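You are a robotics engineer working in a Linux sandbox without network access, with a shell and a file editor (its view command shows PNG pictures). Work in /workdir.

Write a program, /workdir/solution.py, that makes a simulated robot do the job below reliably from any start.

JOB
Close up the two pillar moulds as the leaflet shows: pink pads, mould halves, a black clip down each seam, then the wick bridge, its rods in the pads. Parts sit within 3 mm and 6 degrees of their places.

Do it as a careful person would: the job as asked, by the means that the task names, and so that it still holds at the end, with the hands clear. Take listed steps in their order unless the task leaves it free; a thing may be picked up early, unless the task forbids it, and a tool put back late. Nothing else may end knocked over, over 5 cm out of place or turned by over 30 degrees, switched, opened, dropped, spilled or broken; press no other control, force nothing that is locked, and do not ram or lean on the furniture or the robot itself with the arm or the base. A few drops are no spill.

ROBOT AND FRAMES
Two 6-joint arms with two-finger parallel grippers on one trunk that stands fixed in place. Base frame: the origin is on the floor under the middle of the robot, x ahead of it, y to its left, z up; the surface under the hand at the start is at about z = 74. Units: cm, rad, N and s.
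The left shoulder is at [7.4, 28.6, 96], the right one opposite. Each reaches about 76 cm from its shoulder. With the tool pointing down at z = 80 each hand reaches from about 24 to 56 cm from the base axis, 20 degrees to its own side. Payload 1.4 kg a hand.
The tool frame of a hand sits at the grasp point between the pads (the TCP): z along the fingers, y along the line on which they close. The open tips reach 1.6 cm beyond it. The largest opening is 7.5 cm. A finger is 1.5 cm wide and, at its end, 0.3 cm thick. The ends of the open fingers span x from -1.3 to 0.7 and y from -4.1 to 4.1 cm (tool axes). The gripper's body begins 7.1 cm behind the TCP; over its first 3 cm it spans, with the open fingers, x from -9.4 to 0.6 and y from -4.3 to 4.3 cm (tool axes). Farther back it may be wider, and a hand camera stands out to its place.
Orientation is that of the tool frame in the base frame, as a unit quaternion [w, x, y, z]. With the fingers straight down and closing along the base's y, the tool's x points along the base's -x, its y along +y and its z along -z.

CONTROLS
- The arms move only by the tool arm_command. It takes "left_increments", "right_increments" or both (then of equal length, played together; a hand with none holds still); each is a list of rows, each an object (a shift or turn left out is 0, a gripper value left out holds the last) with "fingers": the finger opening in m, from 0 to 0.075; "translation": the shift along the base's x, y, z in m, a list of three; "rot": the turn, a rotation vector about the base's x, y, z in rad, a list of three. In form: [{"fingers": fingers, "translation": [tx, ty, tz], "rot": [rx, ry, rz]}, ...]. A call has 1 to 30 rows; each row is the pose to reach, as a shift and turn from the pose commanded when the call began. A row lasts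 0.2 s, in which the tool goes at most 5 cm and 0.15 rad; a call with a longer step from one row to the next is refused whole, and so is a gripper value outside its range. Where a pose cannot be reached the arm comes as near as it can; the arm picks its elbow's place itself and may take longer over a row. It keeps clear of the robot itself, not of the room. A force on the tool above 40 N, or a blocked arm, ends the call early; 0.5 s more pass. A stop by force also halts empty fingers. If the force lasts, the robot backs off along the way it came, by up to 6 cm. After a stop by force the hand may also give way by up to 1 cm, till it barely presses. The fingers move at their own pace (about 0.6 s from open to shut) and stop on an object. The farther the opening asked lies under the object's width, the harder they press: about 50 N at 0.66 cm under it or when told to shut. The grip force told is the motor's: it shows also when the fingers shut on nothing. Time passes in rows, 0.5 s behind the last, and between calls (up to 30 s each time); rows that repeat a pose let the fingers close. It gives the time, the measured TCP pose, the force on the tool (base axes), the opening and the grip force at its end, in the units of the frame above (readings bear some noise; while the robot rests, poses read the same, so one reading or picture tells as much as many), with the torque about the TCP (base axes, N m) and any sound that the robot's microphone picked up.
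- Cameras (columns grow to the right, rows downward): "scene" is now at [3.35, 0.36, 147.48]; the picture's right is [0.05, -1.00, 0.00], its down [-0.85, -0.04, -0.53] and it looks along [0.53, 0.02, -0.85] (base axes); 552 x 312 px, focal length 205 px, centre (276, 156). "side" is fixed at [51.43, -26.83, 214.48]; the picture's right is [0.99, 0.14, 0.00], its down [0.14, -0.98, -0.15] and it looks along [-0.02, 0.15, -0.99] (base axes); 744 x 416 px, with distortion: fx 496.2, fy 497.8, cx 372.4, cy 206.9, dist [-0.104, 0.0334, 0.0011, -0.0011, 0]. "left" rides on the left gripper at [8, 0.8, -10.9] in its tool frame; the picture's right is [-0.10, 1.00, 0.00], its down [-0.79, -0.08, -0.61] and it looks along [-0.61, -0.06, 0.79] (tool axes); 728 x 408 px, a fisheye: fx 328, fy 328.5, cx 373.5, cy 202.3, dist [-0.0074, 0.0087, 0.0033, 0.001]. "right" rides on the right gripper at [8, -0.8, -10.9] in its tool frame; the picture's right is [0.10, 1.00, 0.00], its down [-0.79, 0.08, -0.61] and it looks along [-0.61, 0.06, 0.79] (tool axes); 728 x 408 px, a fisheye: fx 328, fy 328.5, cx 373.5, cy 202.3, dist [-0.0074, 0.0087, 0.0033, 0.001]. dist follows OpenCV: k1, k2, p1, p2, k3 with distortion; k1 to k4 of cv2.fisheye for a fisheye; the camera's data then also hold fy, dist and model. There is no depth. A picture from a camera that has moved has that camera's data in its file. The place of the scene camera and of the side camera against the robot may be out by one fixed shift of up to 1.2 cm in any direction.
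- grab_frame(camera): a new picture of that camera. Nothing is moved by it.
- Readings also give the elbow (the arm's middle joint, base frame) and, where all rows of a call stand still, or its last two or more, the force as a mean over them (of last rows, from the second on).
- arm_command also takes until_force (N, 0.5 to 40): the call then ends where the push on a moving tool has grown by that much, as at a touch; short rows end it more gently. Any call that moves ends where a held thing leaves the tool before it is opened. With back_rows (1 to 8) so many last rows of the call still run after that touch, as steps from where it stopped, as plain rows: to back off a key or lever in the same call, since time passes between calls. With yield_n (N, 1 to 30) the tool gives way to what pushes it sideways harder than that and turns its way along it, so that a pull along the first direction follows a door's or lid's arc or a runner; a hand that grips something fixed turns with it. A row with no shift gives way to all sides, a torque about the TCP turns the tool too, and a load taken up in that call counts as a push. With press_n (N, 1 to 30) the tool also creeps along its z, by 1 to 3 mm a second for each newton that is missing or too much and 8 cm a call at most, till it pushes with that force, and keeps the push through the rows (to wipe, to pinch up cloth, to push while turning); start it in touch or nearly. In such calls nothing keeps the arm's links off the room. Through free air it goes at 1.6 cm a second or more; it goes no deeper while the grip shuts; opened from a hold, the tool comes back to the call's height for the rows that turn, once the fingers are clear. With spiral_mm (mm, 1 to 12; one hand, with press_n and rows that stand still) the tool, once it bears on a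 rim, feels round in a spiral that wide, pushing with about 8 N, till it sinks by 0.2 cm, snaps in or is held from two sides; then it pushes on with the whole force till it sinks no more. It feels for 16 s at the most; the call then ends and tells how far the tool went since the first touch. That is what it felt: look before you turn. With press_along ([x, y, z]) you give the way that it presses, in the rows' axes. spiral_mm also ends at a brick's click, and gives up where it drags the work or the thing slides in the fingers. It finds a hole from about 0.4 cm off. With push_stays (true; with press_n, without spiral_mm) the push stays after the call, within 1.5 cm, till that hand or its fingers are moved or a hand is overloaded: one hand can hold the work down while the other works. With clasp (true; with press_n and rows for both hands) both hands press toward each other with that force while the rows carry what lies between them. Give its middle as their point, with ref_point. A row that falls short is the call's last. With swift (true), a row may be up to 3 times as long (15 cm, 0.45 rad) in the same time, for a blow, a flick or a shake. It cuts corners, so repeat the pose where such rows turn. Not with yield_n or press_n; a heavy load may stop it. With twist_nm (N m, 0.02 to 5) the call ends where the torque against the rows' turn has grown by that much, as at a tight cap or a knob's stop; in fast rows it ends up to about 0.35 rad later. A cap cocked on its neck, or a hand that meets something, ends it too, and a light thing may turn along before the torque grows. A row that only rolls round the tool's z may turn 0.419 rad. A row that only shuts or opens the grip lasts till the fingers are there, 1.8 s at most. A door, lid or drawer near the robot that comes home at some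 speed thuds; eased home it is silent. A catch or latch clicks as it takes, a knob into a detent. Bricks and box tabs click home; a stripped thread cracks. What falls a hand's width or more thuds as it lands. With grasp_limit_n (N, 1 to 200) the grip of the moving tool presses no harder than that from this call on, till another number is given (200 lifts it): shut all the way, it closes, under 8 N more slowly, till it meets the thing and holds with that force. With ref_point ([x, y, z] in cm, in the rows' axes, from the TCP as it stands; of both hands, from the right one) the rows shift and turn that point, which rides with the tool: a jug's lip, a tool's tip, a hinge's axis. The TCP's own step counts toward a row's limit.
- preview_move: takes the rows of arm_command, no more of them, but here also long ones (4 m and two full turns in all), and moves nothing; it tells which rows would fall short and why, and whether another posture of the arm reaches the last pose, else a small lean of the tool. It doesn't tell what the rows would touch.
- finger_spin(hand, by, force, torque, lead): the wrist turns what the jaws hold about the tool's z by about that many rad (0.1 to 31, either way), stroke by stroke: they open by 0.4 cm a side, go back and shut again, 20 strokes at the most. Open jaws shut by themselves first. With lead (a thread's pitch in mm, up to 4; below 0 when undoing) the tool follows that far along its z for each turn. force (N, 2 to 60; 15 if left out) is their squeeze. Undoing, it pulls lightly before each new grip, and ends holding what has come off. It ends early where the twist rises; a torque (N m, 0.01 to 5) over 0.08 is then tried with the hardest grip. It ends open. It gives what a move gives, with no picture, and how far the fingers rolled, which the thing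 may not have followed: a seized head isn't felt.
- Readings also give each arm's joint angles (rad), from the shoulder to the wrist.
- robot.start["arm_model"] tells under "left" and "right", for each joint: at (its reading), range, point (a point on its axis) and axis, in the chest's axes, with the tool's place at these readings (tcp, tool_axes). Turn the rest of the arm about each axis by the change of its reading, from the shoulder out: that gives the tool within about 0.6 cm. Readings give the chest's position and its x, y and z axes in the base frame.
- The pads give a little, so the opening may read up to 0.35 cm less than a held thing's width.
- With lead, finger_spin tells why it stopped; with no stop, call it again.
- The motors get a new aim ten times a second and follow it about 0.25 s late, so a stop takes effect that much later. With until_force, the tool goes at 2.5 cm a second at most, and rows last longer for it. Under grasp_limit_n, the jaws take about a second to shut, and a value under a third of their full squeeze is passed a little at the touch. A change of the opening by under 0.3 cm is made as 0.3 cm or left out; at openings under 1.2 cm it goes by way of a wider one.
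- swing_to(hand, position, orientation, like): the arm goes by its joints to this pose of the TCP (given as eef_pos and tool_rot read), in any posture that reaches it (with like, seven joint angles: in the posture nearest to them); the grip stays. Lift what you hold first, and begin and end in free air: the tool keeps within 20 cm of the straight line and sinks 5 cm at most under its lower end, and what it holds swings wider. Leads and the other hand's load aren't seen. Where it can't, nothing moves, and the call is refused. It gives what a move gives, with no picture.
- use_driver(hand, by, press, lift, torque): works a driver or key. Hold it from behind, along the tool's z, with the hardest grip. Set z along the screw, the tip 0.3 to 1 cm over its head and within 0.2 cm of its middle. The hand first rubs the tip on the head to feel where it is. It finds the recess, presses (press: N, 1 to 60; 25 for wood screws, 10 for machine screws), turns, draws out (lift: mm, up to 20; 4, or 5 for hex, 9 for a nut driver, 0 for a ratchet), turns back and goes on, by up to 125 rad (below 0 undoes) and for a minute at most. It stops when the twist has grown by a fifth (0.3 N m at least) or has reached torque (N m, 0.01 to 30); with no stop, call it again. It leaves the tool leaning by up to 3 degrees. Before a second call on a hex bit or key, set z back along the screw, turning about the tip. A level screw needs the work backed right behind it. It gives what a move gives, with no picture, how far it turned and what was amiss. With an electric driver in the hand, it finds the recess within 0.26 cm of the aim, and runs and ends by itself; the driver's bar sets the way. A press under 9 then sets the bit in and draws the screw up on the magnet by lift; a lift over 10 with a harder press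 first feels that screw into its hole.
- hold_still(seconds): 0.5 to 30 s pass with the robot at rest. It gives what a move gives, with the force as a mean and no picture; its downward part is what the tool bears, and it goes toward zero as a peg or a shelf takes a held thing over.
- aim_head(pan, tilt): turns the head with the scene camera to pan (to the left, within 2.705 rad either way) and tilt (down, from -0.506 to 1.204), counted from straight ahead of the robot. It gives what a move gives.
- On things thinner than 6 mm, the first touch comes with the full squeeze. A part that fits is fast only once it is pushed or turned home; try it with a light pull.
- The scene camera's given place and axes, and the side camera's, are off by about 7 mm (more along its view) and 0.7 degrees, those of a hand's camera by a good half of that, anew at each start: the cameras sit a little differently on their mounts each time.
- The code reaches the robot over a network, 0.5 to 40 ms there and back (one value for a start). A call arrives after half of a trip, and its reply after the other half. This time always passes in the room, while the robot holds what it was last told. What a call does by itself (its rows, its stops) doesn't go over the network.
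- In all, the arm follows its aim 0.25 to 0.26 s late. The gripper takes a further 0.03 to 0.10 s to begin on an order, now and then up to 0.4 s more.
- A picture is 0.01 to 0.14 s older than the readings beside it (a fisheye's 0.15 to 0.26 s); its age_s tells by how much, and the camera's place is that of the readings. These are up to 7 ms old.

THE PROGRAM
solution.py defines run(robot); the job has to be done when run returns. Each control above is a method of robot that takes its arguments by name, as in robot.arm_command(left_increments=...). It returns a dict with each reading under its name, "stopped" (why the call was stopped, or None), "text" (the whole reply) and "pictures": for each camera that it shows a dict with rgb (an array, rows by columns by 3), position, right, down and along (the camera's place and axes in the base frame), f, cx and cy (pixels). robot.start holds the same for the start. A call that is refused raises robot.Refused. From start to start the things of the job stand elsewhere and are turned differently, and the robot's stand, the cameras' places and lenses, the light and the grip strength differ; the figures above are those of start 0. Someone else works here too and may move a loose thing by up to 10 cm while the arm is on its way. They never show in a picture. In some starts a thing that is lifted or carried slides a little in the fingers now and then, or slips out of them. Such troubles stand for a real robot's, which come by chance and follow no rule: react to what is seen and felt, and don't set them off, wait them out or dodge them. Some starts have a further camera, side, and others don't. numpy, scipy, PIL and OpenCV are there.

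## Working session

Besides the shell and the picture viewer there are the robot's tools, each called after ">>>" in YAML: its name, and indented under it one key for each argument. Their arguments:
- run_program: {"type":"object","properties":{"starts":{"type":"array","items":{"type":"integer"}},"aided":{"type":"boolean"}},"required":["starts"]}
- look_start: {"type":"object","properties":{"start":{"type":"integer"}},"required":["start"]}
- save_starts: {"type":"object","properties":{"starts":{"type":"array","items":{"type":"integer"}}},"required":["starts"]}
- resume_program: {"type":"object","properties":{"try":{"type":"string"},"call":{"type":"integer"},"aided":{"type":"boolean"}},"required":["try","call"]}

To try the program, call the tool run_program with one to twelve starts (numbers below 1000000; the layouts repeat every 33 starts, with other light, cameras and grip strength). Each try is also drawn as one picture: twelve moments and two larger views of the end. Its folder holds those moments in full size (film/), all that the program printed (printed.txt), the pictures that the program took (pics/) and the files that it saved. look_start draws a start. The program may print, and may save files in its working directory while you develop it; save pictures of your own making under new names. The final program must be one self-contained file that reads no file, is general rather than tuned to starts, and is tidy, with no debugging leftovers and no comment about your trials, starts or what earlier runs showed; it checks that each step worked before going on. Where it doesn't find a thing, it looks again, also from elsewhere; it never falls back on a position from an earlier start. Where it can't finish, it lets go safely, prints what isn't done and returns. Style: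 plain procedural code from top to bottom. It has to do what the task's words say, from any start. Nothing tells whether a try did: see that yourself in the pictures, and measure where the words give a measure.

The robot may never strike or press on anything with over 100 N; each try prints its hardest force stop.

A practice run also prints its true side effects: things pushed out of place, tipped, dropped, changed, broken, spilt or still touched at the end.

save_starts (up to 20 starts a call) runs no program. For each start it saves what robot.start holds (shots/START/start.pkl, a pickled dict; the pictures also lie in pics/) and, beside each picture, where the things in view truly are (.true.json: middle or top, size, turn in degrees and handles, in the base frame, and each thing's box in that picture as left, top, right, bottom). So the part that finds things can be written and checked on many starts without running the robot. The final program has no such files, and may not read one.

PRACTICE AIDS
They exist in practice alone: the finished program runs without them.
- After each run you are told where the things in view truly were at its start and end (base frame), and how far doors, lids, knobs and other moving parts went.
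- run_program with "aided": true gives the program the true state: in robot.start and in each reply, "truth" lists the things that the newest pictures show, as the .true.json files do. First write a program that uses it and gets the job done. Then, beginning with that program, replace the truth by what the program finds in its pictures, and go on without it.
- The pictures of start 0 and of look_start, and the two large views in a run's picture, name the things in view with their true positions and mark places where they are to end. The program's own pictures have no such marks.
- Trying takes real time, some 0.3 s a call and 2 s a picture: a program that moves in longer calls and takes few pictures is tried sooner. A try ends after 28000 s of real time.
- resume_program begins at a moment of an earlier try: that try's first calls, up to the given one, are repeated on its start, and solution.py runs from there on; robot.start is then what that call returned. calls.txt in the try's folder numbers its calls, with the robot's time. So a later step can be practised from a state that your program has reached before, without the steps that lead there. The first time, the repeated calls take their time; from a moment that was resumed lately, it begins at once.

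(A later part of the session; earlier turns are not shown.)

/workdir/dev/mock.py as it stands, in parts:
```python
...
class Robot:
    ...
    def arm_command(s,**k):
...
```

>>> resume_program:
  try: "020_start117"
  call: 394
  aided: true

```text
start 117: the program ran to its end; ended at 645 s after 29 calls; force stops 0; side effects: none; picture: runs/022_start117/film.png
truly, at the start (base frame, cm): pillar mould base middle [48.4, 7.5, 75.2], turned -92.0 degrees; six-sided floor pad middle [35.1, 8.6, 75.2], turned -116.0 degrees; six-sided mould half middle [53.8, -14.4, 78.5], turned -65.0 degrees; six-sided mould half middle [55.1, 45.6, 78.5], turned -166.0 degrees; square floor pad middle [61.1, 9.2, 75.2], turned 44.0 degrees; square mould half middle [37.1, -13.9, 78.5], turned 147.0 degrees; square mould half middle [58.0, -27.7, 78.5], turned 98.0 degrees; seam clip middle [40.0, -22.7, 76.2], turned -9.0 degrees; seam clip middle [49.7, -23.8, 76.2], turned 167.0 degrees; seam clip middle [48.9, -38.1, 76.2], turned 156.0 degrees; seam clip middle [51.5, -43.9, 76.2], turned 82.0 degrees; wick bridge middle [47.7, 32.6, 79.7], turned 9.0 degrees; rod block middle [47.7, 32.5, 76.0], turned 9.0 degrees
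truly, at the end (base frame, cm): pillar mould base middle [48.4, 7.5, 75.2], turned -92.0 degrees; six-sided floor pad middle [48.6, 14.2, 76.2], turned -31.0 degrees; six-sided mould half middle [49.9, 14.2, 80.1], turned -91.0 degrees; six-sided mould half middle [47.4, 14.3, 80.1], turned 89.0 degrees; square floor pad middle [48.3, 0.6, 76.2], turned 88.0 degrees; square mould half middle [49.9, 0.6, 80.1], turned -91.0 degrees; square mould half middle [46.6, 0.7, 80.1], turned 89.0 degrees; seam clip middle [48.5, 9.4, 82.8], turned -91.0 degrees; seam clip middle [48.4, 5.4, 82.8], turned 89.0 degrees; seam clip middle [48.7, 19.0, 82.8], turned 89.0 degrees; seam clip middle [48.1, -4.1, 82.8], turned -92.0 degrees; wick bridge middle [48.5, 7.5, 81.2], turned -92.0 degrees; rod block middle [47.7, 32.5, 76.0], turned 9.0 degrees; leaflet middle [78.6, 6.5, 87.3], turned -84.0 degrees
held [48.72 16.05 96.34] [('pillar mo', [48.4, 7.5, 75.2], -92.0, 0), ('wick brid', [48.4, 7.3, 81.3], -92.0, 0)]
[0.4, 0, 0] [48.79 16.02 96.37] [('pillar mo', [48.4, 7.5, 75.2], -92.0, 0), ('wick brid', [48.5, 7.3, 81.3], -92.0, 0)]
[0.4, 0, 0] [49.04 16.06 96.44] [('pillar mo', [48.4, 7.5, 75.2], -92.0, 0), ('wick brid', [48.5, 7.3, 81.3], -92.0, 1)]
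[-0.8, 0, 0] [48.7  16.03 96.34] [('pillar mo', [48.4, 7.5, 75.2], -92.0, 0), ('wick brid', [48.5, 7.3, 81.2], -92.0, 0)]
[-0.4, 0, 0] [48.46 16.01 96.36] [('pillar mo', [48.4, 7.5, 75.2], -92.0, 0), ('wick brid', [48.4, 7.3, 81.2], -92.0, 1)]
[-0.4, 0, 0] [48.2  15.98 96.35] [('pillar mo', [48.4, 7.5, 75.2], -92.0, 0), ('wick brid', [48.3, 7.3, 81.2], -91.0, 1)]
[-0.4, 0, 0] [47.95 15.95 96.36] [('pillar mo', [48.4, 7.5, 75.2], -92.0, 0), ('wick brid', [48.3, 7.3, 81.3], -91.0, 2)]
[1.2, 0, 0] [48.49 15.92 96.54] [('pillar mo', [48.4, 7.5, 75.2], -92.0, 0), ('wick brid', [48.4, 7.2, 81.4], -92.0, 1)]
[0, 0.5, 0] [48.56 16.2  96.34] [('pillar mo', [48.4, 7.5, 75.2], -92.0, 0), ('wick brid', [48.4, 7.3, 81.2], -92.0, 1)]
[0, 0.5, 0] [48.62 16.49 96.35] [('pillar mo', [48.4, 7.5, 75.2], -92.0, 0), ('wick brid', [48.4, 7.5, 81.2], -92.0, 1)]
[0, 0.5, 0] [48.58 16.71 96.37] [('pillar mo', [48.4, 7.5, 75.2], -92.0, 0), ('wick brid', [48.4, 7.6, 81.3], -92.0, 1)]
[0, -1.5, 0] [48.58 16.14 96.33] [('pillar mo', [48.4, 7.5, 75.2], -92.0, 0), ('wick brid', [48.5, 7.5, 81.3], -92.0, 1)]
[0, -0.5, 0] [48.58 15.84 96.45] [('pillar mo', [48.4, 7.5, 75.2], -92.0, 0), ('wick brid', [48.4, 7.3, 81.3], -92.0, 0)]
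[0, -0.5, 0] [48.54 15.54 96.64] [('pillar mo', [48.4, 7.5, 75.2], -92.0, 0), ('wick brid', [48.4, 7.2, 81.4], -91.0, 1)]
open [48.64 15.41 96.29] [('pillar mo', [48.4, 7.5, 75.2], -92.0, 0), ('wick brid', [48.5, 7.5, 81.2], -92.0, 0)]
```

```bash
cd /workdir && cp dev/final_019.py solution.py; ls runs/020_start117/pics | tail -24; for f in $(ls runs/020_start117/pics/*.json | tail -10); do python -c "
import json,sys,numpy as np
d=json.load(open('$f')); print('$f'[-16:], np.round(d['position'],2), np.round(d['along'],3), np.round(d['right'],3))"; done
```

```text
418_left.json
418_left.png
420_left.json
420_left.png
424_left.json
424_left.png
426_left.json
426_left.png
428_left.json
428_left.png
430_left.json
430_left.png
432_left.json
432_left.png
434_left.json
434_left.png
436_left.json
436_left.png
438_left.json
438_left.png
441_left.json
441_left.png
445_left.json
445_left.png
cs/424_left.json [ 37.96  32.14 100.21] [ 0.737  0.04  -0.675] [-0.068  0.998 -0.014]
cs/426_left.json [ 47.12  17.51 107.5 ] [ 0.022 -0.772 -0.635] [ 0.983 -0.098  0.153]
cs/428_left.json [ 47.84  16.65 105.71] [-0.015 -0.765 -0.644] [ 0.986 -0.12   0.119]
cs/430_left.json [ 48.83  16.11 101.37] [-0.051 -0.734 -0.677] [ 0.992 -0.118  0.053]
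cs/432_left.json [48.87 16.07 98.43] [-0.047 -0.74  -0.671] [ 0.992 -0.114  0.056]
cs/434_left.json [48.81 16.   96.49] [-0.05  -0.733 -0.678] [ 0.992 -0.116  0.052]
cs/436_left.json [48.71 15.98 97.19] [-0.043 -0.735 -0.677] [ 0.99  -0.122  0.07 ]
cs/438_left.json [48.64 16.07 96.56] [-0.048 -0.735 -0.676] [ 0.992 -0.115  0.055]
cs/441_left.json [48.73 16.06 96.35] [-0.047 -0.736 -0.675] [ 0.992 -0.115  0.057]
cs/445_left.json [ 48.48  16.2  103.16] [-0.03  -0.745 -0.666] [ 0.99  -0.113  0.082]
```

```bash
cd /workdir && cat > solution.py <<'E'
import numpy as np

def show(robot, label):
    r = robot.grab_frame(camera="left")
    t = [(x["centre"], x["yaw"], x["tilt"], x["size"], x["foot_top_z"], x.get("box")) for x in r["truth"] if "bridge" in x["name"]]
    print(label, np.round(r["pictures"]["left"]["position"], 2), t)

def run(robot):
    print(robot.start["left_eef_pos"], robot.start["left_tool_rot"])
    show(robot, "eased")
    r = robot.arm_command(left_increments=[{"fingers": 0.0268}] * 3)
    print(r["left_eef_pos"], r["left_tool_rot"], r["left_gripper_width"])
    show(robot, "open")
    for k in range(4):
        r = robot.arm_command(left_increments=[{"translation": [0, 0, 0.005]}] * 2)
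        print(r["left_eef_pos"], r["left_tool_rot"])
        show(robot, "up")
E
cp solution.py dev/x_rel.py
```

```text
(no output)
```

>>> resume_program:
  try: "020_start117"
  call: 395
  aided: true

```text
start 117: the program ran to its end; ended at 630 s after 11 calls; force stops 0; side effects: none; picture: runs/023_start117/film.png
truly, at the start (base frame, cm): pillar mould base middle [48.4, 7.5, 75.2], turned -92.0 degrees; six-sided floor pad middle [35.1, 8.6, 75.2], turned -116.0 degrees; six-sided mould half middle [53.8, -14.4, 78.5], turned -65.0 degrees; six-sided mould half middle [55.1, 45.6, 78.5], turned -166.0 degrees; square floor pad middle [61.1, 9.2, 75.2], turned 44.0 degrees; square mould half middle [37.1, -13.9, 78.5], turned 147.0 degrees; square mould half middle [58.0, -27.7, 78.5], turned 98.0 degrees; seam clip middle [40.0, -22.7, 76.2], turned -9.0 degrees; seam clip middle [49.7, -23.8, 76.2], turned 167.0 degrees; seam clip middle [48.9, -38.1, 76.2], turned 156.0 degrees; seam clip middle [51.5, -43.9, 76.2], turned 82.0 degrees; wick bridge middle [47.7, 32.6, 79.7], turned 9.0 degrees; rod block middle [47.7, 32.5, 76.0], turned 9.0 degrees
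truly, at the end (base frame, cm): pillar mould base middle [48.4, 7.5, 75.2], turned -92.0 degrees; six-sided floor pad middle [48.6, 14.2, 76.2], turned -31.0 degrees; six-sided mould half middle [49.9, 14.2, 80.1], turned -91.0 degrees; six-sided mould half middle [47.4, 14.3, 80.1], turned 89.0 degrees; square floor pad middle [48.2, 0.6, 76.2], turned 88.0 degrees; square mould half middle [49.9, 0.6, 80.1], turned -91.0 degrees; square mould half middle [46.6, 0.7, 80.1], turned 89.0 degrees; seam clip middle [48.6, 9.4, 82.8], turned -91.0 degrees; seam clip middle [48.4, 5.4, 82.8], turned 89.0 degrees; seam clip middle [48.7, 19.0, 82.8], turned 89.0 degrees; seam clip middle [48.2, -4.2, 82.8], turned -91.0 degrees; wick bridge middle [48.6, 7.3, 81.3], turned -92.0 degrees; rod block middle [47.7, 32.5, 76.0], turned 9.0 degrees; leaflet middle [78.6, 6.5, 87.3], turned -84.0 degrees
[48.13, 6.34, 86.94] [0.075, 0.712, 0.696, -0.048]
eased [48.71 16.06 96.35] [([48.4, 7.3, 81.3], -92.0, 0, [24.8, 1.6, 10.3], [76.1, 86.4], None)]
[48.1, 6.33, 86.96] [0.075, 0.712, 0.696, -0.048] 2.7
open [48.69 16.05 96.36] [([48.6, 7.3, 81.3], -92.0, 1, [24.8, 1.6, 10.3], [76.1, 86.4], None)]
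[48.09, 6.32, 87.36] [0.075, 0.712, 0.696, -0.048]
up [48.7  16.04 96.78] [([48.6, 7.3, 81.3], -92.0, 1, [24.8, 1.6, 10.3], [76.1, 86.4], None)]
[48.0, 6.41, 87.62] [0.073, 0.712, 0.696, -0.05]
up [48.61 16.1  97.06] [([48.6, 7.3, 81.3], -92.0, 1, [24.8, 1.6, 10.3], [76.1, 86.4], None)]
[48.1, 6.38, 88.18] [0.075, 0.712, 0.696, -0.048]
up [48.67 16.08 97.58] [([48.6, 7.3, 81.3], -92.0, 1, [24.8, 1.6, 10.3], [76.1, 86.4], None)]
[48.11, 6.33, 88.94] [0.076, 0.712, 0.696, -0.049]
up [48.65 16.04 98.35] [([48.6, 7.3, 81.3], -92.0, 1, [24.8, 1.6, 10.3], [76.1, 86.4], None)]
```

```bash
cd /workdir && cp dev/final_019.py solution.py; python -c "
from PIL import Image
a=[Image.open(f'runs/020_start117/pics/{n}_left.png') for n in (441,445)]
im=Image.new('RGB',(1456,1632))
for i,x in enumerate(a): im.paste(x.resize((1456,816),Image.LANCZOS),(0,816*i))
im.save('v/a.png')"
```

```text
(no output)
```

View /workdir/v/a.png

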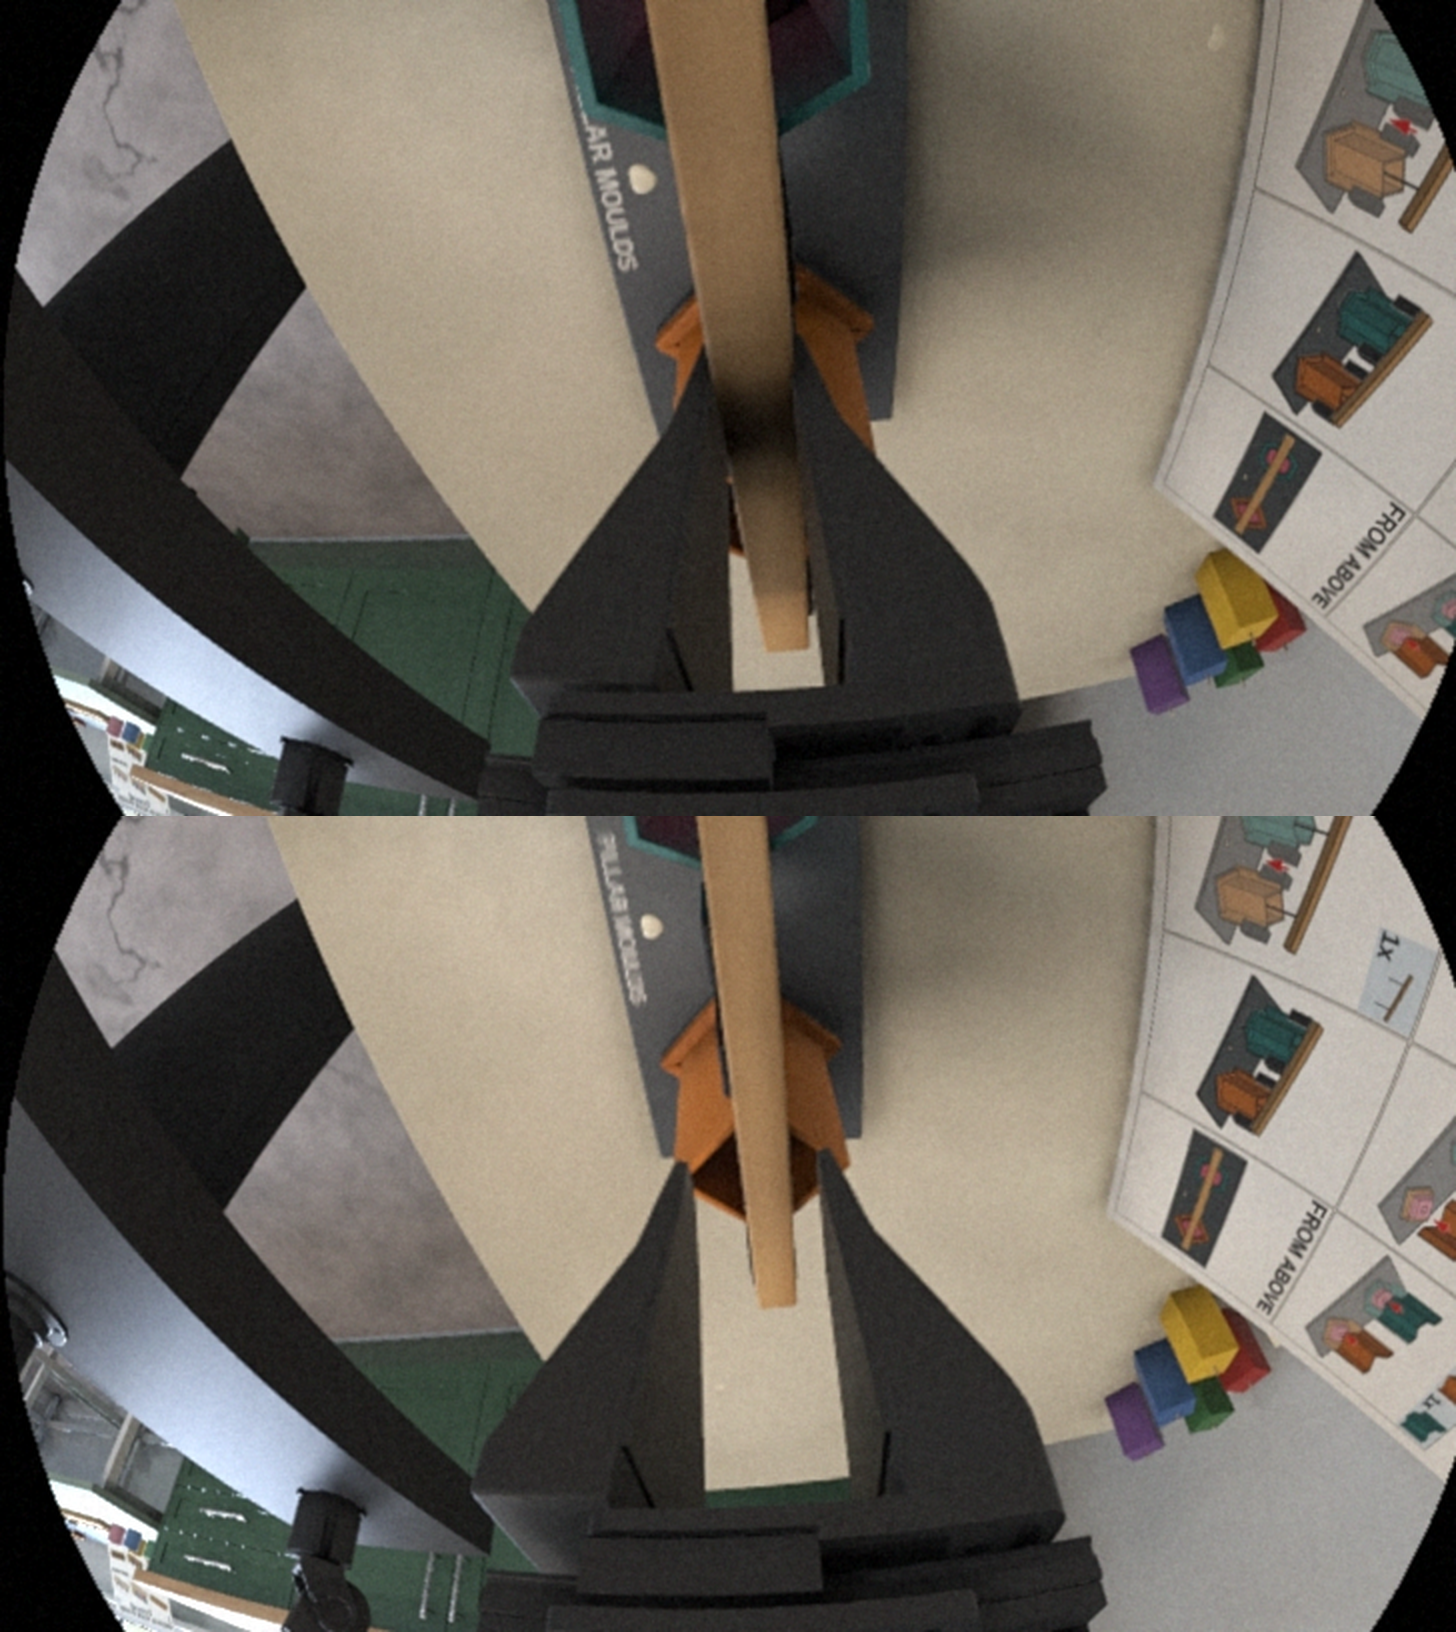

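```bash
cd /workdir && grep -l "bridge: it doesn't sit" runs/*/printed.txt; cat > solution.py <<'E'
import numpy as np

AT = np.zeros(3)

def truth(robot):
    r = robot.grab_frame(camera="left")
    return [(x["centre"], x["tilt"]) for x in r["truth"] if "bridge" in x["name"]][0]

def go(robot, points, fingers=None):
    global AT
    points = np.array(points, float)
    grip = {} if fingers is None else {"fingers": fingers}
    r = robot.arm_command(left_increments=[{"translation": ((p - AT) / 100).tolist(), **grip} for p in points])
    AT = points[-1]
    return r

def run(robot):
    turns = np.arange(1, 19) * np.pi / 3
    circle = np.sin(turns / 6)[:, None] * np.c_[np.cos(turns), np.sin(turns), 0 * turns]
    first = True
    for shift in (0, -0.15, 0.3, -0.3, 0.45, -0.45, 0.6):
        for wiggle in (0.4, 0):
            s = np.array([0, shift, 0])
            if not first:
                go(robot, [[0, 0, 0.3]] * 3)
                go(robot, [AT] * 3, 0)
                go(robot, [[0, 0, 1.3]] * 2 + [s * 1.5 + [0, 0, 1.3]] * 2 + [s + [0, 0, h] for h in (1.0, 0.7, 0.4, 0.2, 0, 0)])
            first = False
            a = truth(robot)
            if wiggle:
                go(robot, list(s + wiggle * circle) + [s])
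            go(robot, [s + [0, 0, 0.3]] * 2)
            b = truth(robot)
            go(robot, [AT] * 3, 0.0268)
            print(shift, wiggle, "pushed", a, "eased", b, "open", truth(robot))
E
cp solution.py dev/x_wig.py
```

```text
runs/013_start26/printed.txt
runs/016_start2/printed.txt
```

>>> resume_program:
  try: "020_start117"
  call: 394
  aided: true

```text
start 117: the program ran to its end; ended at 749 s after 116 calls; force stops 0; side effects: none; picture: runs/024_start117/film.png
truly, at the start (base frame, cm): pillar mould base middle [48.4, 7.5, 75.2], turned -92.0 degrees; six-sided floor pad middle [35.1, 8.6, 75.2], turned -116.0 degrees; six-sided mould half middle [53.8, -14.4, 78.5], turned -65.0 degrees; six-sided mould half middle [55.1, 45.6, 78.5], turned -166.0 degrees; square floor pad middle [61.1, 9.2, 75.2], turned 44.0 degrees; square mould half middle [37.1, -13.9, 78.5], turned 147.0 degrees; square mould half middle [58.0, -27.7, 78.5], turned 98.0 degrees; seam clip middle [40.0, -22.7, 76.2], turned -9.0 degrees; seam clip middle [49.7, -23.8, 76.2], turned 167.0 degrees; seam clip middle [48.9, -38.1, 76.2], turned 156.0 degrees; seam clip middle [51.5, -43.9, 76.2], turned 82.0 degrees; wick bridge middle [47.7, 32.6, 79.7], turned 9.0 degrees; rod block middle [47.7, 32.5, 76.0], turned 9.0 degrees
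truly, at the end (base frame, cm): pillar mould base middle [48.4, 7.5, 75.2], turned -92.0 degrees; six-sided floor pad middle [48.7, 14.3, 76.2], turned -31.0 degrees; six-sided mould half middle [49.9, 14.2, 80.1], turned -91.0 degrees; six-sided mould half middle [47.4, 14.3, 80.1], turned 89.0 degrees; square floor pad middle [48.3, 0.7, 76.2], turned 88.0 degrees; square mould half middle [49.9, 0.7, 80.1], turned -92.0 degrees; square mould half middle [46.6, 0.8, 80.1], turned 88.0 degrees; seam clip middle [48.6, 9.4, 82.8], turned -91.0 degrees; seam clip middle [48.4, 5.5, 82.8], turned 93.0 degrees; seam clip middle [48.8, 19.1, 82.8], turned 89.0 degrees; seam clip middle [48.1, -4.1, 82.8], turned -91.0 degrees; wick bridge middle [48.4, 7.6, 81.3], turned -92.0 degrees; rod block middle [47.7, 32.5, 76.0], turned 9.0 degrees; leaflet middle [78.6, 6.5, 87.3], turned -84.0 degrees
0 0.4 pushed ([48.4, 7.3, 81.3], 0) eased ([48.4, 7.3, 81.3], 0) open ([48.4, 7.3, 81.2], 0)
0 0 pushed ([48.5, 7.3, 81.2], 0) eased ([48.5, 7.3, 81.2], 0) open ([48.4, 7.3, 81.2], 0)
-0.15 0.4 pushed ([48.5, 7.3, 81.3], 0) eased ([48.5, 7.3, 81.4], 0) open ([48.5, 7.3, 81.2], 0)
-0.15 0 pushed ([48.5, 7.3, 81.2], 0) eased ([48.5, 7.3, 81.3], 0) open ([48.3, 7.3, 81.3], 1)
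0.3 0.4 pushed ([48.4, 7.5, 81.3], 1) eased ([48.5, 7.4, 81.3], 0) open ([48.4, 7.4, 81.2], 0)
0.3 0 pushed ([48.4, 7.5, 81.3], 0) eased ([48.4, 7.5, 81.3], 0) open ([48.4, 7.5, 81.2], 0)
-0.3 0.4 pushed ([48.5, 7.3, 81.3], 0) eased ([48.5, 7.3, 81.3], 0) open ([48.4, 7.3, 81.2], 0)
-0.3 0 pushed ([48.4, 7.4, 81.3], 0) eased ([48.4, 7.4, 81.3], 0) open ([48.4, 7.4, 81.2], 0)
0.45 0.4 pushed ([48.2, 7.5, 81.5], 1) eased ([48.4, 7.4, 81.6], 1) open ([48.4, 7.5, 81.3], 1)
0.45 0 pushed ([48.4, 7.6, 81.2], 0) eased ([48.4, 7.6, 81.2], 0) open ([48.5, 7.6, 81.2], 0)
-0.45 0.4 pushed ([48.5, 7.3, 81.3], 0) eased ([48.5, 7.3, 81.3], 0) open ([48.4, 7.3, 81.2], 0)
-0.45 0 pushed ([48.5, 7.4, 81.3], 1) eased ([48.5, 7.4, 81.3], 1) open ([48.4, 7.4, 81.2], 0)
0.6 0.4 pushed ([48.4, 7.5, 81.8], 3) eased ([48.4, 7.5, 81.5], 2) open ([48.4, 7.6, 81.3], 1)
0.6 0 pushed ([48.5, 7.6, 81.3], 0) eased ([48.5, 7.6, 81.3], 0) open ([48.4, 7.6, 81.3], 0)
```

```bash
cd /workdir && cp dev/final_019.py solution.py
```

```text
(no output)
```

```bash
cd /workdir && cp dev/final_019.py solution.py && cmp solution.py runs/020_start117/solution.py && echo "final restored"
```

```text
final restored
```

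>>> run_program:
  starts: [124,125,126,127,128,129,130,131,132,133,134,135]

```text
start 124: the program ran to its end; ended at 735 s after 461 calls; force stops 0; side effects: none; picture: runs/025_start124/film.png
truly, at the start (base frame, cm): pillar mould base middle [57.1, 16.6, 75.2], turned -93.0 degrees; six-sided floor pad middle [43.3, 42.3, 75.2], turned 48.0 degrees; six-sided mould half middle [42.3, 21.7, 78.5], turned 179.0 degrees; six-sided mould half middle [52.1, 38.9, 78.5], turned 103.0 degrees; square floor pad middle [56.4, -25.2, 75.2], turned 20.0 degrees; square mould half middle [54.1, -14.8, 78.5], turned -79.0 degrees; square mould half middle [62.4, -6.4, 78.5], turned 92.0 degrees; seam clip middle [44.2, -18.4, 76.2], turned 155.0 degrees; seam clip middle [48.1, -4.3, 76.2], turned -53.0 degrees; seam clip middle [67.8, -1.7, 76.2], turned 124.0 degrees; seam clip middle [46.5, 2.1, 76.2], turned 97.0 degrees; wick bridge middle [54.5, 54.0, 79.7], turned 11.0 degrees; rod block middle [54.5, 53.9, 76.0], turned 11.0 degrees
truly, at the end (base frame, cm): pillar mould base middle [57.1, 16.6, 75.2], turned -93.0 degrees; six-sided floor pad middle [57.5, 23.4, 76.2], turned 147.0 degrees; six-sided mould half middle [58.8, 23.3, 80.1], turned -93.0 degrees; six-sided mould half middle [56.3, 23.4, 80.1], turned 87.0 degrees; square floor pad middle [56.7, 9.8, 76.2], turned -3.0 degrees; square mould half middle [55.1, 9.9, 80.1], turned 87.0 degrees; square mould half middle [58.4, 9.7, 80.1], turned -93.0 degrees; seam clip middle [57.9, 28.2, 82.8], turned 85.0 degrees; seam clip middle [57.2, 18.5, 82.8], turned -93.0 degrees; seam clip middle [56.4, 5.0, 82.8], turned -93.0 degrees; seam clip middle [57.0, 14.7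, 82.8], turned 88.0 degrees; wick bridge middle [57.1, 16.5, 81.2], turned -93.0 degrees; rod block middle [54.4, 53.8, 76.0], turned 11.0 degrees
Both moulds are closed up.

start 125: the program ran to its end; ended at 2266 s after 1349 calls; force stops 0; side effects: none; picture: runs/025_start125/film.png
truly, at the start (base frame, cm): pillar mould base middle [34.1, 4.2, 75.2], turned -81.0 degrees; six-sided floor pad middle [37.9, 26.6, 75.2], turned 83.0 degrees; six-sided mould half middle [52.2, -0.1, 78.5], turned 124.0 degrees; six-sided mould half middle [50.6, 20.4, 78.5], turned 45.0 degrees; square floor pad middle [59.8, -11.5, 75.2], turned -65.0 degrees; square mould half middle [39.2, -19.4, 78.5], turned -27.0 degrees; square mould half middle [41.3, -33.4, 78.5], turned 109.0 degrees; seam clip middle [27.3, -31.7, 76.2], turned -159.0 degrees; seam clip middle [49.9, -10.3, 76.2], turned -13.0 degrees; seam clip middle [48.7, -29.0, 76.2], turned -75.0 degrees; seam clip middle [30.2, -40.7, 76.2], turned -105.0 degrees; wick bridge middle [50.2, 38.1, 79.7], turned 31.0 degrees
truly, at the end (base frame, cm): pillar mould base middle [34.1, 4.2, 75.2], turned -81.0 degrees; six-sided floor pad middle [33.1, 10.9, 76.2], turned 99.0 degrees; six-sided mould half middle [31.9, 10.7, 80.1], turned 99.0 degrees; six-sided mould half middle [34.3, 11.1, 80.1], turned -81.0 degrees; square floor pad middle [35.2, -2.5, 76.2], turned 8.0 degrees; square mould half middle [36.8, -2.3, 80.1], turned -82.0 degrees; square mould half middle [33.6, -2.7, 80.1], turned 98.0 degrees; seam clip middle [48.1, -48.6, 76.2], turned -49.0 degrees; seam clip middle [33.9, 6.2, 82.8], turned -81.0 degrees; seam clip middle [34.5, 2.3, 82.8], turned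 98.0 degrees; seam clip middle [30.2, -40.7, 76.2], turned -105.0 degrees; wick bridge middle [50.2, 38.1, 79.7], turned 31.0 degrees; rod block middle [50.3, 38.0, 76.0], turned 31.0 degrees
square pad: something has been moved
square mould's inner clip: it doesn't sit right
square mould's inner clip: the part is not to be seen between the fingers
square mould's inner clip: it doesn't go in
square mould's inner clip: it doesn't go in
square mould's inner clip: it doesn't go in
square mould's inner clip: it doesn't go in
square mould's inner clip: it doesn't go in
square mould's inner clip: it doesn't go in
square mould's inner clip: it doesn't go in
square mould's inner clip: it doesn't go in
Not done: square mould's inner clip, six-sided mould's outer clip, square mould's outer clip, wick bridge

start 126: the program ran to its end; ended at 600 s after 384 calls; force stops 0; side effects: none; picture: runs/025_start126/film.png
truly, at the start (base frame, cm): pillar mould base middle [51.4, 4.5, 75.2], turned -144.0 degrees; six-sided floor pad middle [39.1, 48.8, 75.2], turned 26.0 degrees; six-sided mould half middle [52.2, 20.4, 78.5], turned 178.0 degrees; six-sided mould half middle [62.7, 30.4, 78.5], turned -39.0 degrees; square floor pad middle [31.5, -4.1, 75.2], turned 47.0 degrees; square mould half middle [51.0, -43.3, 78.5], turned 144.0 degrees; square mould half middle [32.8, -15.9, 78.5], turned -94.0 degrees; seam clip middle [37.9, -33.0, 76.2], turned -145.0 degrees; seam clip middle [47.8, -18.1, 76.2], turned -105.0 degrees; seam clip middle [31.8, -27.4, 76.2], turned -135.0 degrees; seam clip middle [57.6, -25.7, 76.2], turned 53.0 degrees; wick bridge middle [38.3, 31.6, 79.7], turned -24.0 degrees; rod block middle [38.2, 31.5, 76.0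], turned -24.0 degrees
truly, at the end (base frame, cm): pillar mould base middle [51.4, 4.5, 75.2], turned -144.0 degrees; six-sided floor pad middle [56.9, 8.5, 76.2], turned 36.0 degrees; six-sided mould half middle [57.6, 7.5, 80.1], turned -144.0 degrees; six-sided mould half middle [56.2, 9.5, 80.1], turned 36.0 degrees; square floor pad middle [45.8, 0.5, 76.2], turned 36.0 degrees; square mould half middle [44.9, 1.8, 80.1], turned 36.0 degrees; square mould half middle [46.8, -0.8, 80.1], turned -144.0 degrees; seam clip middle [42.0, -2.3, 82.8], turned -144.0 degrees; seam clip middle [53.1, 5.6, 82.8], turned -144.0 degrees; seam clip middle [60.8, 11.3, 82.8], turned 36.0 degrees; seam clip middle [49.7, 3.3, 82.8], turned 36.0 degrees; wick bridge middle [51.3, 4.4, 81.2], turned -144.0 degrees; rod block middle [38.2, 31.5, 76.0], turned -24.0 degrees
Both moulds are closed up.

start 127: the program ran to its end; ended at 599 s after 377 calls; force stops 0; side effects: none; picture: runs/025_start127/film.png
truly, at the start (base frame, cm): pillar mould base middle [36.3, 4.9, 75.2], turned -78.0 degrees; six-sided floor pad middle [32.8, 31.3, 75.2], turned 17.0 degrees; six-sided mould half middle [48.2, 32.5, 78.5], turned 148.0 degrees; six-sided mould half middle [50.0, 9.3, 78.5], turned 98.0 degrees; square floor pad middle [53.4, -19.7, 75.2], turned -72.0 degrees; square mould half middle [55.3, -2.4, 78.5], turned -173.0 degrees; square mould half middle [58.1, -29.3, 78.5], turned -43.0 degrees; seam clip middle [40.7, -35.8, 76.2], turned 127.0 degrees; seam clip middle [37.9, -15.4, 76.2], turned 1.0 degrees; seam clip middle [34.7, -25.1, 76.2], turned 59.0 degrees; seam clip middle [46.6, -31.4, 76.2], turned 81.0 degrees;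 wick bridge middle [52.3, 43.7, 79.7], turned -6.0 degrees
truly, at the end (base frame, cm): pillar mould base middle [36.3, 4.9, 75.2], turned -78.0 degrees; six-sided floor pad middle [34.8, 11.5, 76.2], turned 43.0 degrees; six-sided mould half middle [33.6, 11.2, 80.1], turned 103.0 degrees; six-sided mould half middle [36.1, 11.8, 80.1], turned -77.0 degrees; square floor pad middle [37.7, -1.8, 76.2], turned -78.0 degrees; square mould half middle [39.3, -1.4, 80.1], turned -78.0 degrees; square mould half middle [36.1, -2.1, 80.1], turned 102.0 degrees; seam clip middle [33.9, 16.1, 82.8], turned 103.0 degrees; seam clip middle [36.0, 6.8, 82.8], turned -77.0 degrees; seam clip middle [36.7, 2.9, 82.8], turned 102.0 degrees; seam clip middle [38.8, -6.5, 82.8], turned -78.0 degrees; wick bridge middle [36.3, 4.9, 81.2], turned -78.0 degrees; rod block middle [52.2, 43.6, 76.0], turned -6.0 degrees
Both moulds are closed up.

start 128: the program ran to its end; ended at 597 s after 373 calls; force stops 0; side effects: none; picture: runs/025_start128/film.png
truly, at the start (base frame, cm): pillar mould base middle [34.5, 8.4, 75.2], turned 80.0 degrees; six-sided floor pad middle [27.7, 34.9, 75.2], turned -129.0 degrees; six-sided mould half middle [21.1, -2.7, 78.5], turned -112.0 degrees; six-sided mould half middle [53.2, 26.3, 78.5], turned -167.0 degrees; square floor pad middle [42.4, -42.1, 75.2], turned 46.0 degrees; square mould half middle [51.8, -10.7, 78.5], turned 156.0 degrees; square mould half middle [50.5, 7.0, 78.5], turned -102.0 degrees; seam clip middle [41.1, -17.6, 76.2], turned 92.0 degrees; seam clip middle [63.5, -20.3, 76.2], turned 125.0 degrees; seam clip middle [35.5, -32.0, 76.2], turned -163.0 degrees; seam clip middle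 [34.3, -27.1, 76.2], turned -145.0 degrees; wick bridge middle [46.3, 39.4, 79.7], turned -21.0 degrees; rod block middle [46.2, 39.3, 76.0], turned -21.0 degrees; leaflet middle [73.8, 7.4, 87.3], turned -91.0 degrees
truly, at the end (base frame, cm): pillar mould base middle [34.5, 8.4, 75.2], turned 80.0 degrees; six-sided floor pad middle [33.4, 1.7, 76.2], turned -159.0 degrees; six-sided mould half middle [32.1, 1.9, 80.1], turned 81.0 degrees; six-sided mould half middle [34.6, 1.5, 80.1], turned -99.0 degrees; square floor pad middle [35.6, 15.1, 76.2], turned 81.0 degrees; square mould half middle [37.2, 14.8, 80.1], turned -99.0 degrees; square mould half middle [34.0, 15.3, 80.1], turned 81.0 degrees; seam clip middle [34.1, 6.5, 82.8], turned 81.0 degrees; seam clip middle [36.4, 19.8, 82.8], turned 81.0 degrees; seam clip middle [32.6, -3.0, 82.8], turned -100.0 degrees; seam clip middle [34.9, 10.4, 82.8], turned -99.0 degrees; wick bridge middle [34.5, 8.3, 81.2], turned -100.0 degrees; rod block middle [46.2, 39.3, 76.0], turned -21.0 degrees
square pad: something has been moved
Both moulds are closed up.

start 129: the program ran to its end; ended at 620 s after 405 calls; force stops 0; side effects: none; picture: runs/025_start129/film.png
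truly, at the start (base frame, cm): pillar mould base middle [36.8, -5.2, 75.2], turned 91.0 degrees; six-sided floor pad middle [35.0, 21.2, 75.2], turned -165.0 degrees; six-sided mould half middle [49.1, -5.9, 78.5], turned -141.0 degrees; six-sided mould half middle [50.2, 12.1, 78.5], turned -134.0 degrees; square floor pad middle [24.4, 1.1, 75.2], turned 116.0 degrees; square mould half middle [32.0, -34.5, 78.5], turned 93.0 degrees; square mould half middle [54.7, -21.3, 78.5], turned -85.0 degrees; seam clip middle [22.1, -28.0, 76.2], turned 73.0 degrees; seam clip middle [34.2, -22.3, 76.2], turned 115.0 degrees; seam clip middle [23.3, -12.1, 76.2], turned 166.0 degrees; seam clip middle [41.6, -41.8, 76.2], turned 106.0 degrees; wick bridge middle [47.3, 31.2, 79.7], turned 6.0 degrees; rod block middle [47.3, 31.1, 76.0], turned 6.0 degrees; leaflet middle [74.1, 5.7, 87.3], turned -85.0 degrees
truly, at the end (base frame, cm): pillar mould base middle [36.8, -5.2, 75.2], turned 91.0 degrees; six-sided floor pad middle [36.9, -12.0, 76.2], turned 91.0 degrees; six-sided mould half middle [35.7, -12.0, 80.1], turned 91.0 degrees; six-sided mould half middle [38.2, -12.0, 80.1], turned -89.0 degrees; square floor pad middle [36.7, 1.6, 76.2], turned 1.0 degrees; square mould half middle [38.3, 1.6, 80.1], turned -88.0 degrees; square mould half middle [35.1, 1.5, 80.1], turned 92.0 degrees; seam clip middle [37.1, -16.8, 82.8], turned -89.0 degrees; seam clip middle [36.8, -3.3, 82.8], turned -88.0 degrees; seam clip middle [36.9, -7.2, 82.8], turned 91.0 degrees; seam clip middle [36.5, 6.3, 82.8], turned 92.0 degrees; wick bridge middle [36.8, -5.2, 81.2], turned -89.0 degrees; rod block middle [47.3, 31.1, 76.0], turned 6.0 degrees
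square mould's outer clip: it doesn't sit right
Both moulds are closed up.

start 130: the program ran to its end; ended at 721 s after 466 calls; force stops 0; side effects: none; picture: runs/025_start130/film.png
truly, at the start (base frame, cm): pillar mould base middle [48.7, -0.9, 75.2], turned 16.0 degrees; six-sided floor pad middle [37.1, 13.7, 75.2], turned 82.0 degrees; six-sided mould half middle [48.0, 17.5, 78.5], turned 83.0 degrees; six-sided mould half middle [61.2, 17.3, 78.5], turned -69.0 degrees; square floor pad middle [59.1, -34.9, 75.2], turned -175.0 degrees; square mould half middle [49.1, -41.3, 78.5], turned 11.0 degrees; square mould half middle [59.4, -19.0, 78.5], turned 102.0 degrees; seam clip middle [39.5, -22.9, 76.2], turned 18.0 degrees; seam clip middle [36.6, -55.7, 76.2], turned -3.0 degrees; seam clip middle [46.3, -13.2, 76.2], turned 36.0 degrees; seam clip middle [48.5, -53.4, 76.2], turned -8.0 degrees; wick bridge middle [52.3, 29.5, 79.7], turned -19.0 degrees; rod block middle [52.2, 29.4, 76.0], turned -19.0 degrees
truly, at the end (base frame, cm): pillar mould base middle [48.7, -0.9, 75.2], turned 16.0 degrees; six-sided floor pad middle [42.1, -2.7, 76.2], turned 16.0 degrees; six-sided mould half middle [41.8, -1.5, 80.1], turned 16.0 degrees; six-sided mould half middle [42.5, -4.0, 80.1], turned -164.0 degrees; square floor pad middle [55.1, 1.0, 76.2], turned -74.0 degrees; square mould half middle [55.6, -0.6, 80.1], turned -164.0 degrees; square mould half middle [54.7, 2.6, 80.1], turned 16.0 degrees; seam clip middle [50.6, -0.4, 82.8], turned -163.0 degrees; seam clip middle [59.8, 2.4, 82.8], turned 18.0 degrees; seam clip middle [46.8, -1.4, 82.8], turned 17.0 degrees; seam clip middle [37.5, -4.2, 82.8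], turned -163.0 degrees; wick bridge middle [48.6, -1.0, 81.2], turned 16.0 degrees; rod block middle [52.1, 29.4, 76.0], turned -19.0 degrees
Both moulds are closed up.

start 131: the program ran to its end; ended at 709 s after 452 calls; force stops 0; side effects: none; picture: runs/025_start131/film.png
truly, at the start (base frame, cm): pillar mould base middle [52.2, 7.6, 75.2], turned 94.0 degrees; six-sided floor pad middle [33.6, 6.4, 75.2], turned -77.0 degrees; six-sided mould half middle [34.5, 27.1, 78.5], turned 51.0 degrees; six-sided mould half middle [50.1, 30.8, 78.5], turned 72.0 degrees; square floor pad middle [66.1, 5.2, 75.2], turned 14.0 degrees; square mould half middle [53.9, -30.7, 78.5], turned -30.0 degrees; square mould half middle [61.0, -13.1, 78.5], turned 159.0 degrees; seam clip middle [52.8, -20.8, 76.2], turned -82.0 degrees; seam clip middle [41.5, -18.1, 76.2], turned -45.0 degrees; seam clip middle [34.5, -21.8, 76.2], turned 1.0 degrees; seam clip middle [32.9, -13.1, 76.2], turned 141.0 degrees; wick bridge middle [51.5, 40.7, 79.7], turned -2.0 degrees; rod block middle [51.5, 40.6, 76.0], turned -2.0 degrees
truly, at the end (base frame, cm): pillar mould base middle [52.2, 7.6, 75.2], turned 94.0 degrees; six-sided floor pad middle [52.6, 0.8, 76.2], turned -26.0 degrees; six-sided mould half middle [53.9, 0.8, 80.1], turned -86.0 degrees; six-sided mould half middle [51.4, 0.7, 80.1], turned 94.0 degrees; square floor pad middle [51.8, 14.3, 76.2], turned 4.0 degrees; square mould half middle [53.4, 14.4, 80.1], turned -86.0 degrees; square mould half middle [50.1, 14.2, 80.1], turned 94.0 degrees; seam clip middle [53.0, -4.1, 82.8], turned -86.0 degrees; seam clip middle [52.3, 5.5, 82.8], turned 94.0 degrees; seam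 clip middle [51.5, 19.1, 82.8], turned 92.0 degrees; seam clip middle [52.0, 9.5, 82.8], turned -86.0 degrees; wick bridge middle [52.2, 7.4, 81.2], turned -86.0 degrees; rod block middle [51.4, 40.6, 76.0], turned -2.0 degrees
Both moulds are closed up.

start 132: the program ran to its end; ended at 632 s after 403 calls; force stops 0; side effects: none; picture: runs/025_start132/film.png
truly, at the start (base frame, cm): pillar mould base middle [34.8, -3.9, 75.2], turned -94.0 degrees; six-sided floor pad middle [50.8, -1.4, 75.2], turned -18.0 degrees; six-sided mould half middle [51.0, 13.5, 78.5], turned -123.0 degrees; six-sided mould half middle [70.0, 23.0, 78.5], turned -162.0 degrees; square floor pad middle [48.0, -43.8, 75.2], turned -21.0 degrees; square mould half middle [50.9, -11.7, 78.5], turned -39.0 degrees; square mould half middle [51.3, -21.0, 78.5], turned 156.0 degrees; seam clip middle [35.2, -27.4, 76.2], turned 19.0 degrees; seam clip middle [37.1, -31.6, 76.2], turned 72.0 degrees; seam clip middle [53.5, -27.4, 76.2], turned 117.0 degrees; seam clip middle [62.4, -33.7, 76.2], turned 99.0 degrees; wick bridge middle [47.2, 30.7, 79.7], turned -20.0 degrees; rod block middle [47.1, 30.6, 76.0], turned -20.0 degrees
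truly, at the end (base frame, cm): pillar mould base middle [34.8, -3.9, 75.2], turned -94.0 degrees; six-sided floor pad middle [35.2, 2.8, 76.2], turned 87.0 degrees; six-sided mould half middle [36.5, 2.8, 80.1], turned -93.0 degrees; six-sided mould half middle [34.0, 3.0, 80.1], turned 86.0 degrees; square floor pad middle [34.3, -10.8, 76.2], turned 86.0 degrees; square mould half middle [36.0, -10.8, 80.1], turned -94.0 degrees; square mould half middle [32.7, -10.6, 80.1], turned 86.0 degrees; seam clip middle [35.0, -2.0, 82.8], turned -94.0 degrees; seam clip middle [34.7, -5.9, 82.8], turned 87.0 degrees; seam clip middle [35.6, 7.7, 82.8], turned 86.0 degrees; seam clip middle [34.1, -15.5, 82.8], turned -94.0 degrees; wick bridge middle [34.8, -4.1, 81.2], turned -94.0 degrees; rod block middle [47.1, 30.6, 76.0], turned -20.0 degrees
Both moulds are closed up.

start 133: the program ran to its end; ended at 814 s after 523 calls; force stops 0; side effects: none; picture: runs/025_start133/film.png
truly, at the start (base frame, cm): pillar mould base middle [54.4, -20.5, 75.2], turned -135.0 degrees; six-sided floor pad middle [72.2, -5.3, 75.2], turned 3.0 degrees; six-sided mould half middle [56.7, 0.7, 78.5], turned 95.0 degrees; six-sided mould half middle [76.5, -14.1, 78.5], turned -110.0 degrees; square floor pad middle [34.0, -35.5, 75.2], turned 150.0 degrees; square mould half middle [62.5, -34.4, 78.5], turned -113.0 degrees; square mould half middle [45.2, -12.2, 78.5], turned 5.0 degrees; seam clip middle [29.0, -55.5, 76.2], turned -39.0 degrees; seam clip middle [36.7, -29.5, 76.2], turned 37.0 degrees; seam clip middle [51.8, -55.9, 76.2], turned 33.0 degrees; seam clip middle [43.1, -35.0, 76.2], turned 17.0 degrees; wick bridge middle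 [75.2, 11.9, 79.7], turned -37.0 degrees; yellow square pillar middle [56.6, -69.3, 77.6], turned -84.0 degrees
truly, at the end (base frame, cm): pillar mould base middle [54.4, -20.5, 75.2], turned -135.0 degrees; six-sided floor pad middle [59.2, -15.7, 76.2], turned 45.0 degrees; six-sided mould half middle [58.4, -14.9, 80.1], turned 44.0 degrees; six-sided mould half middle [60.1, -16.6, 80.1], turned -136.0 degrees; square floor pad middle [49.6, -25.3, 76.2], turned -45.0 degrees; square mould half middle [48.5, -24.2, 80.1], turned 45.0 degrees; square mould half middle [50.8, -26.5, 80.1], turned -135.0 degrees; seam clip middle [46.3, -28.8, 82.8], turned -135.0 degrees; seam clip middle [53.0, -22.0, 82.8], turned 45.0 degrees; seam clip middle [62.8, -12.4, 82.8], turned 45.0 degrees; seam clip middle [55.9, -19.1, 82.8], turned -136.0 degrees; wick bridge middle [54.5, -20.5, 81.3], turned -134.0 degrees
six-sided pad: no grip reaches it
six-sided pad: no grip reaches it
six-sided pad: no grip reaches it
square pad: something has been moved
Both moulds are closed up.

start 134: the program ran to its end; ended at 618 s after 383 calls; force stops 0; side effects: none; picture: runs/025_start134/film.png
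truly, at the start (base frame, cm): pillar mould base middle [40.4, -0.3, 75.2], turned 22.0 degrees; six-sided floor pad middle [34.2, 18.9, 75.2], turned 99.0 degrees; six-sided mould half middle [49.3, 18.8, 78.5], turned -23.0 degrees; six-sided mould half middle [59.8, 22.3, 78.5], turned -60.0 degrees; square floor pad middle [41.1, -29.1, 75.2], turned -9.0 degrees; square mould half middle [52.1, -16.5, 78.5], turned 5.0 degrees; square mould half middle [40.6, -16.6, 78.5], turned 168.0 degrees; seam clip middle [34.5, -23.3, 76.2], turned 40.0 degrees; seam clip middle [53.3, -28.1, 76.2], turned 85.0 degrees; seam clip middle [48.8, -23.3, 76.2], turned 178.0 degrees; seam clip middle [27.8, -23.4, 76.2], turned -34.0 degrees; wick bridge middle [43.1, 36.3, 79.7], turned 0.0 degrees; rod block middle [43.1, 36.1, 76.0], turned 0.0 degrees
truly, at the end (base frame, cm): pillar mould base middle [40.4, -0.3, 75.2], turned 22.0 degrees; six-sided floor pad middle [34.0, -2.8, 76.2], turned 22.0 degrees; six-sided mould half middle [33.6, -1.6, 80.1], turned 22.0 degrees; six-sided mould half middle [34.5, -3.9, 80.1], turned -158.0 degrees; square floor pad middle [46.6, 2.2, 76.2], turned -158.0 degrees; square mould half middle [47.3, 0.7, 80.1], turned -158.0 degrees; square mould half middle [46.0, 3.8, 80.1], turned 22.0 degrees; seam clip middle [42.2, 0.5, 82.8], turned -158.0 degrees; seam clip middle [51.2, 4.1, 82.8], turned 22.0 degrees; seam clip middle [29.6, -4.6, 82.8], turned -158.0 degrees; seam clip middle [38.6, -1.0, 82.8], turned 21.0 degrees; wick bridge middle [40.3, -0.3, 81.2], turned -158.0 degrees; rod block middle [43.0, 36.1, 76.0], turned 0.0 degrees
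Both moulds are closed up.

start 135: the program ran to its end; ended at 1906 s after 1272 calls; force stops 0; side effects: none; picture: runs/025_start135/film.png
truly, at the start (base frame, cm): pillar mould base middle [46.4, -20.1, 75.2], turned 88.0 degrees; six-sided floor pad middle [38.9, 11.4, 75.2], turned -44.0 degrees; six-sided mould half middle [46.8, 11.4, 78.5], turned -92.0 degrees; six-sided mould half middle [50.6, 31.8, 78.5], turned -163.0 degrees; square floor pad middle [28.7, -24.1, 75.2], turned -49.0 degrees; square mould half middle [63.7, -53.9, 78.5], turned 105.0 degrees; square mould half middle [61.8, -41.0, 78.5], turned -154.0 degrees; seam clip middle [36.7, -12.9, 76.2], turned 108.0 degrees; seam clip middle [47.8, -39.5, 76.2], turned 143.0 degrees; seam clip middle [37.3, -42.0, 76.2], turned 75.0 degrees; seam clip middle [38.8, -49.7, 76.2], turned -104.0 degrees; wick bridge middle [46.3, 24.5, 79.7], turned 0.0 degrees; rod block middle [46.3, 24.4, 76.0], turned 0.0 degrees
truly, at the end (base frame, cm): pillar mould base middle [46.4, -20.1, 75.2], turned 88.0 degrees; six-sided floor pad middle [46.1, -26.9, 76.2], turned 147.0 degrees; six-sided mould half middle [44.9, -26.8, 80.1], turned 87.0 degrees; six-sided mould half middle [47.4, -26.9, 80.1], turned -93.0 degrees; square floor pad middle [46.6, -13.4, 76.2], turned -2.0 degrees; square mould half middle [48.2, -13.4, 80.1], turned -92.0 degrees; square mould half middle [45.0, -13.3, 80.1], turned 88.0 degrees; seam clip middle [46.3, -22.1, 82.8], turned 87.0 degrees; seam clip middle [31.7, -20.5, 76.2], turned 80.0 degrees; seam clip middle [37.3, -42.0, 76.2], turned 75.0 degrees; seam clip middle [38.8, -49.7, 76.2], turned -104.0 degrees; wick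 bridge middle [46.3, 24.5, 79.7], turned 0.0 degrees; rod block middle [46.3, 24.4, 76.0], turned 0.0 degrees
front six-sided half: the hand meets something
front six-sided half: the hand meets something
six-sided mould's inner clip: it doesn't sit right
six-sided mould's inner clip: the part is not to be seen between the fingers
six-sided mould's inner clip: it doesn't go in
six-sided mould's inner clip: it doesn't go in
six-sided mould's inner clip: it doesn't go in
six-sided mould's inner clip: it doesn't go in
six-sided mould's inner clip: it doesn't go in
six-sided mould's inner clip: it doesn't go in
six-sided mould's inner clip: it doesn't go in
six-sided mould's inner clip: it doesn't go in
six-sided mould's inner clip: it doesn't go in
Not done: six-sided mould's inner clip, square mould's inner clip, six-sided mould's outer clip, square mould's outer clip, wick bridge
```

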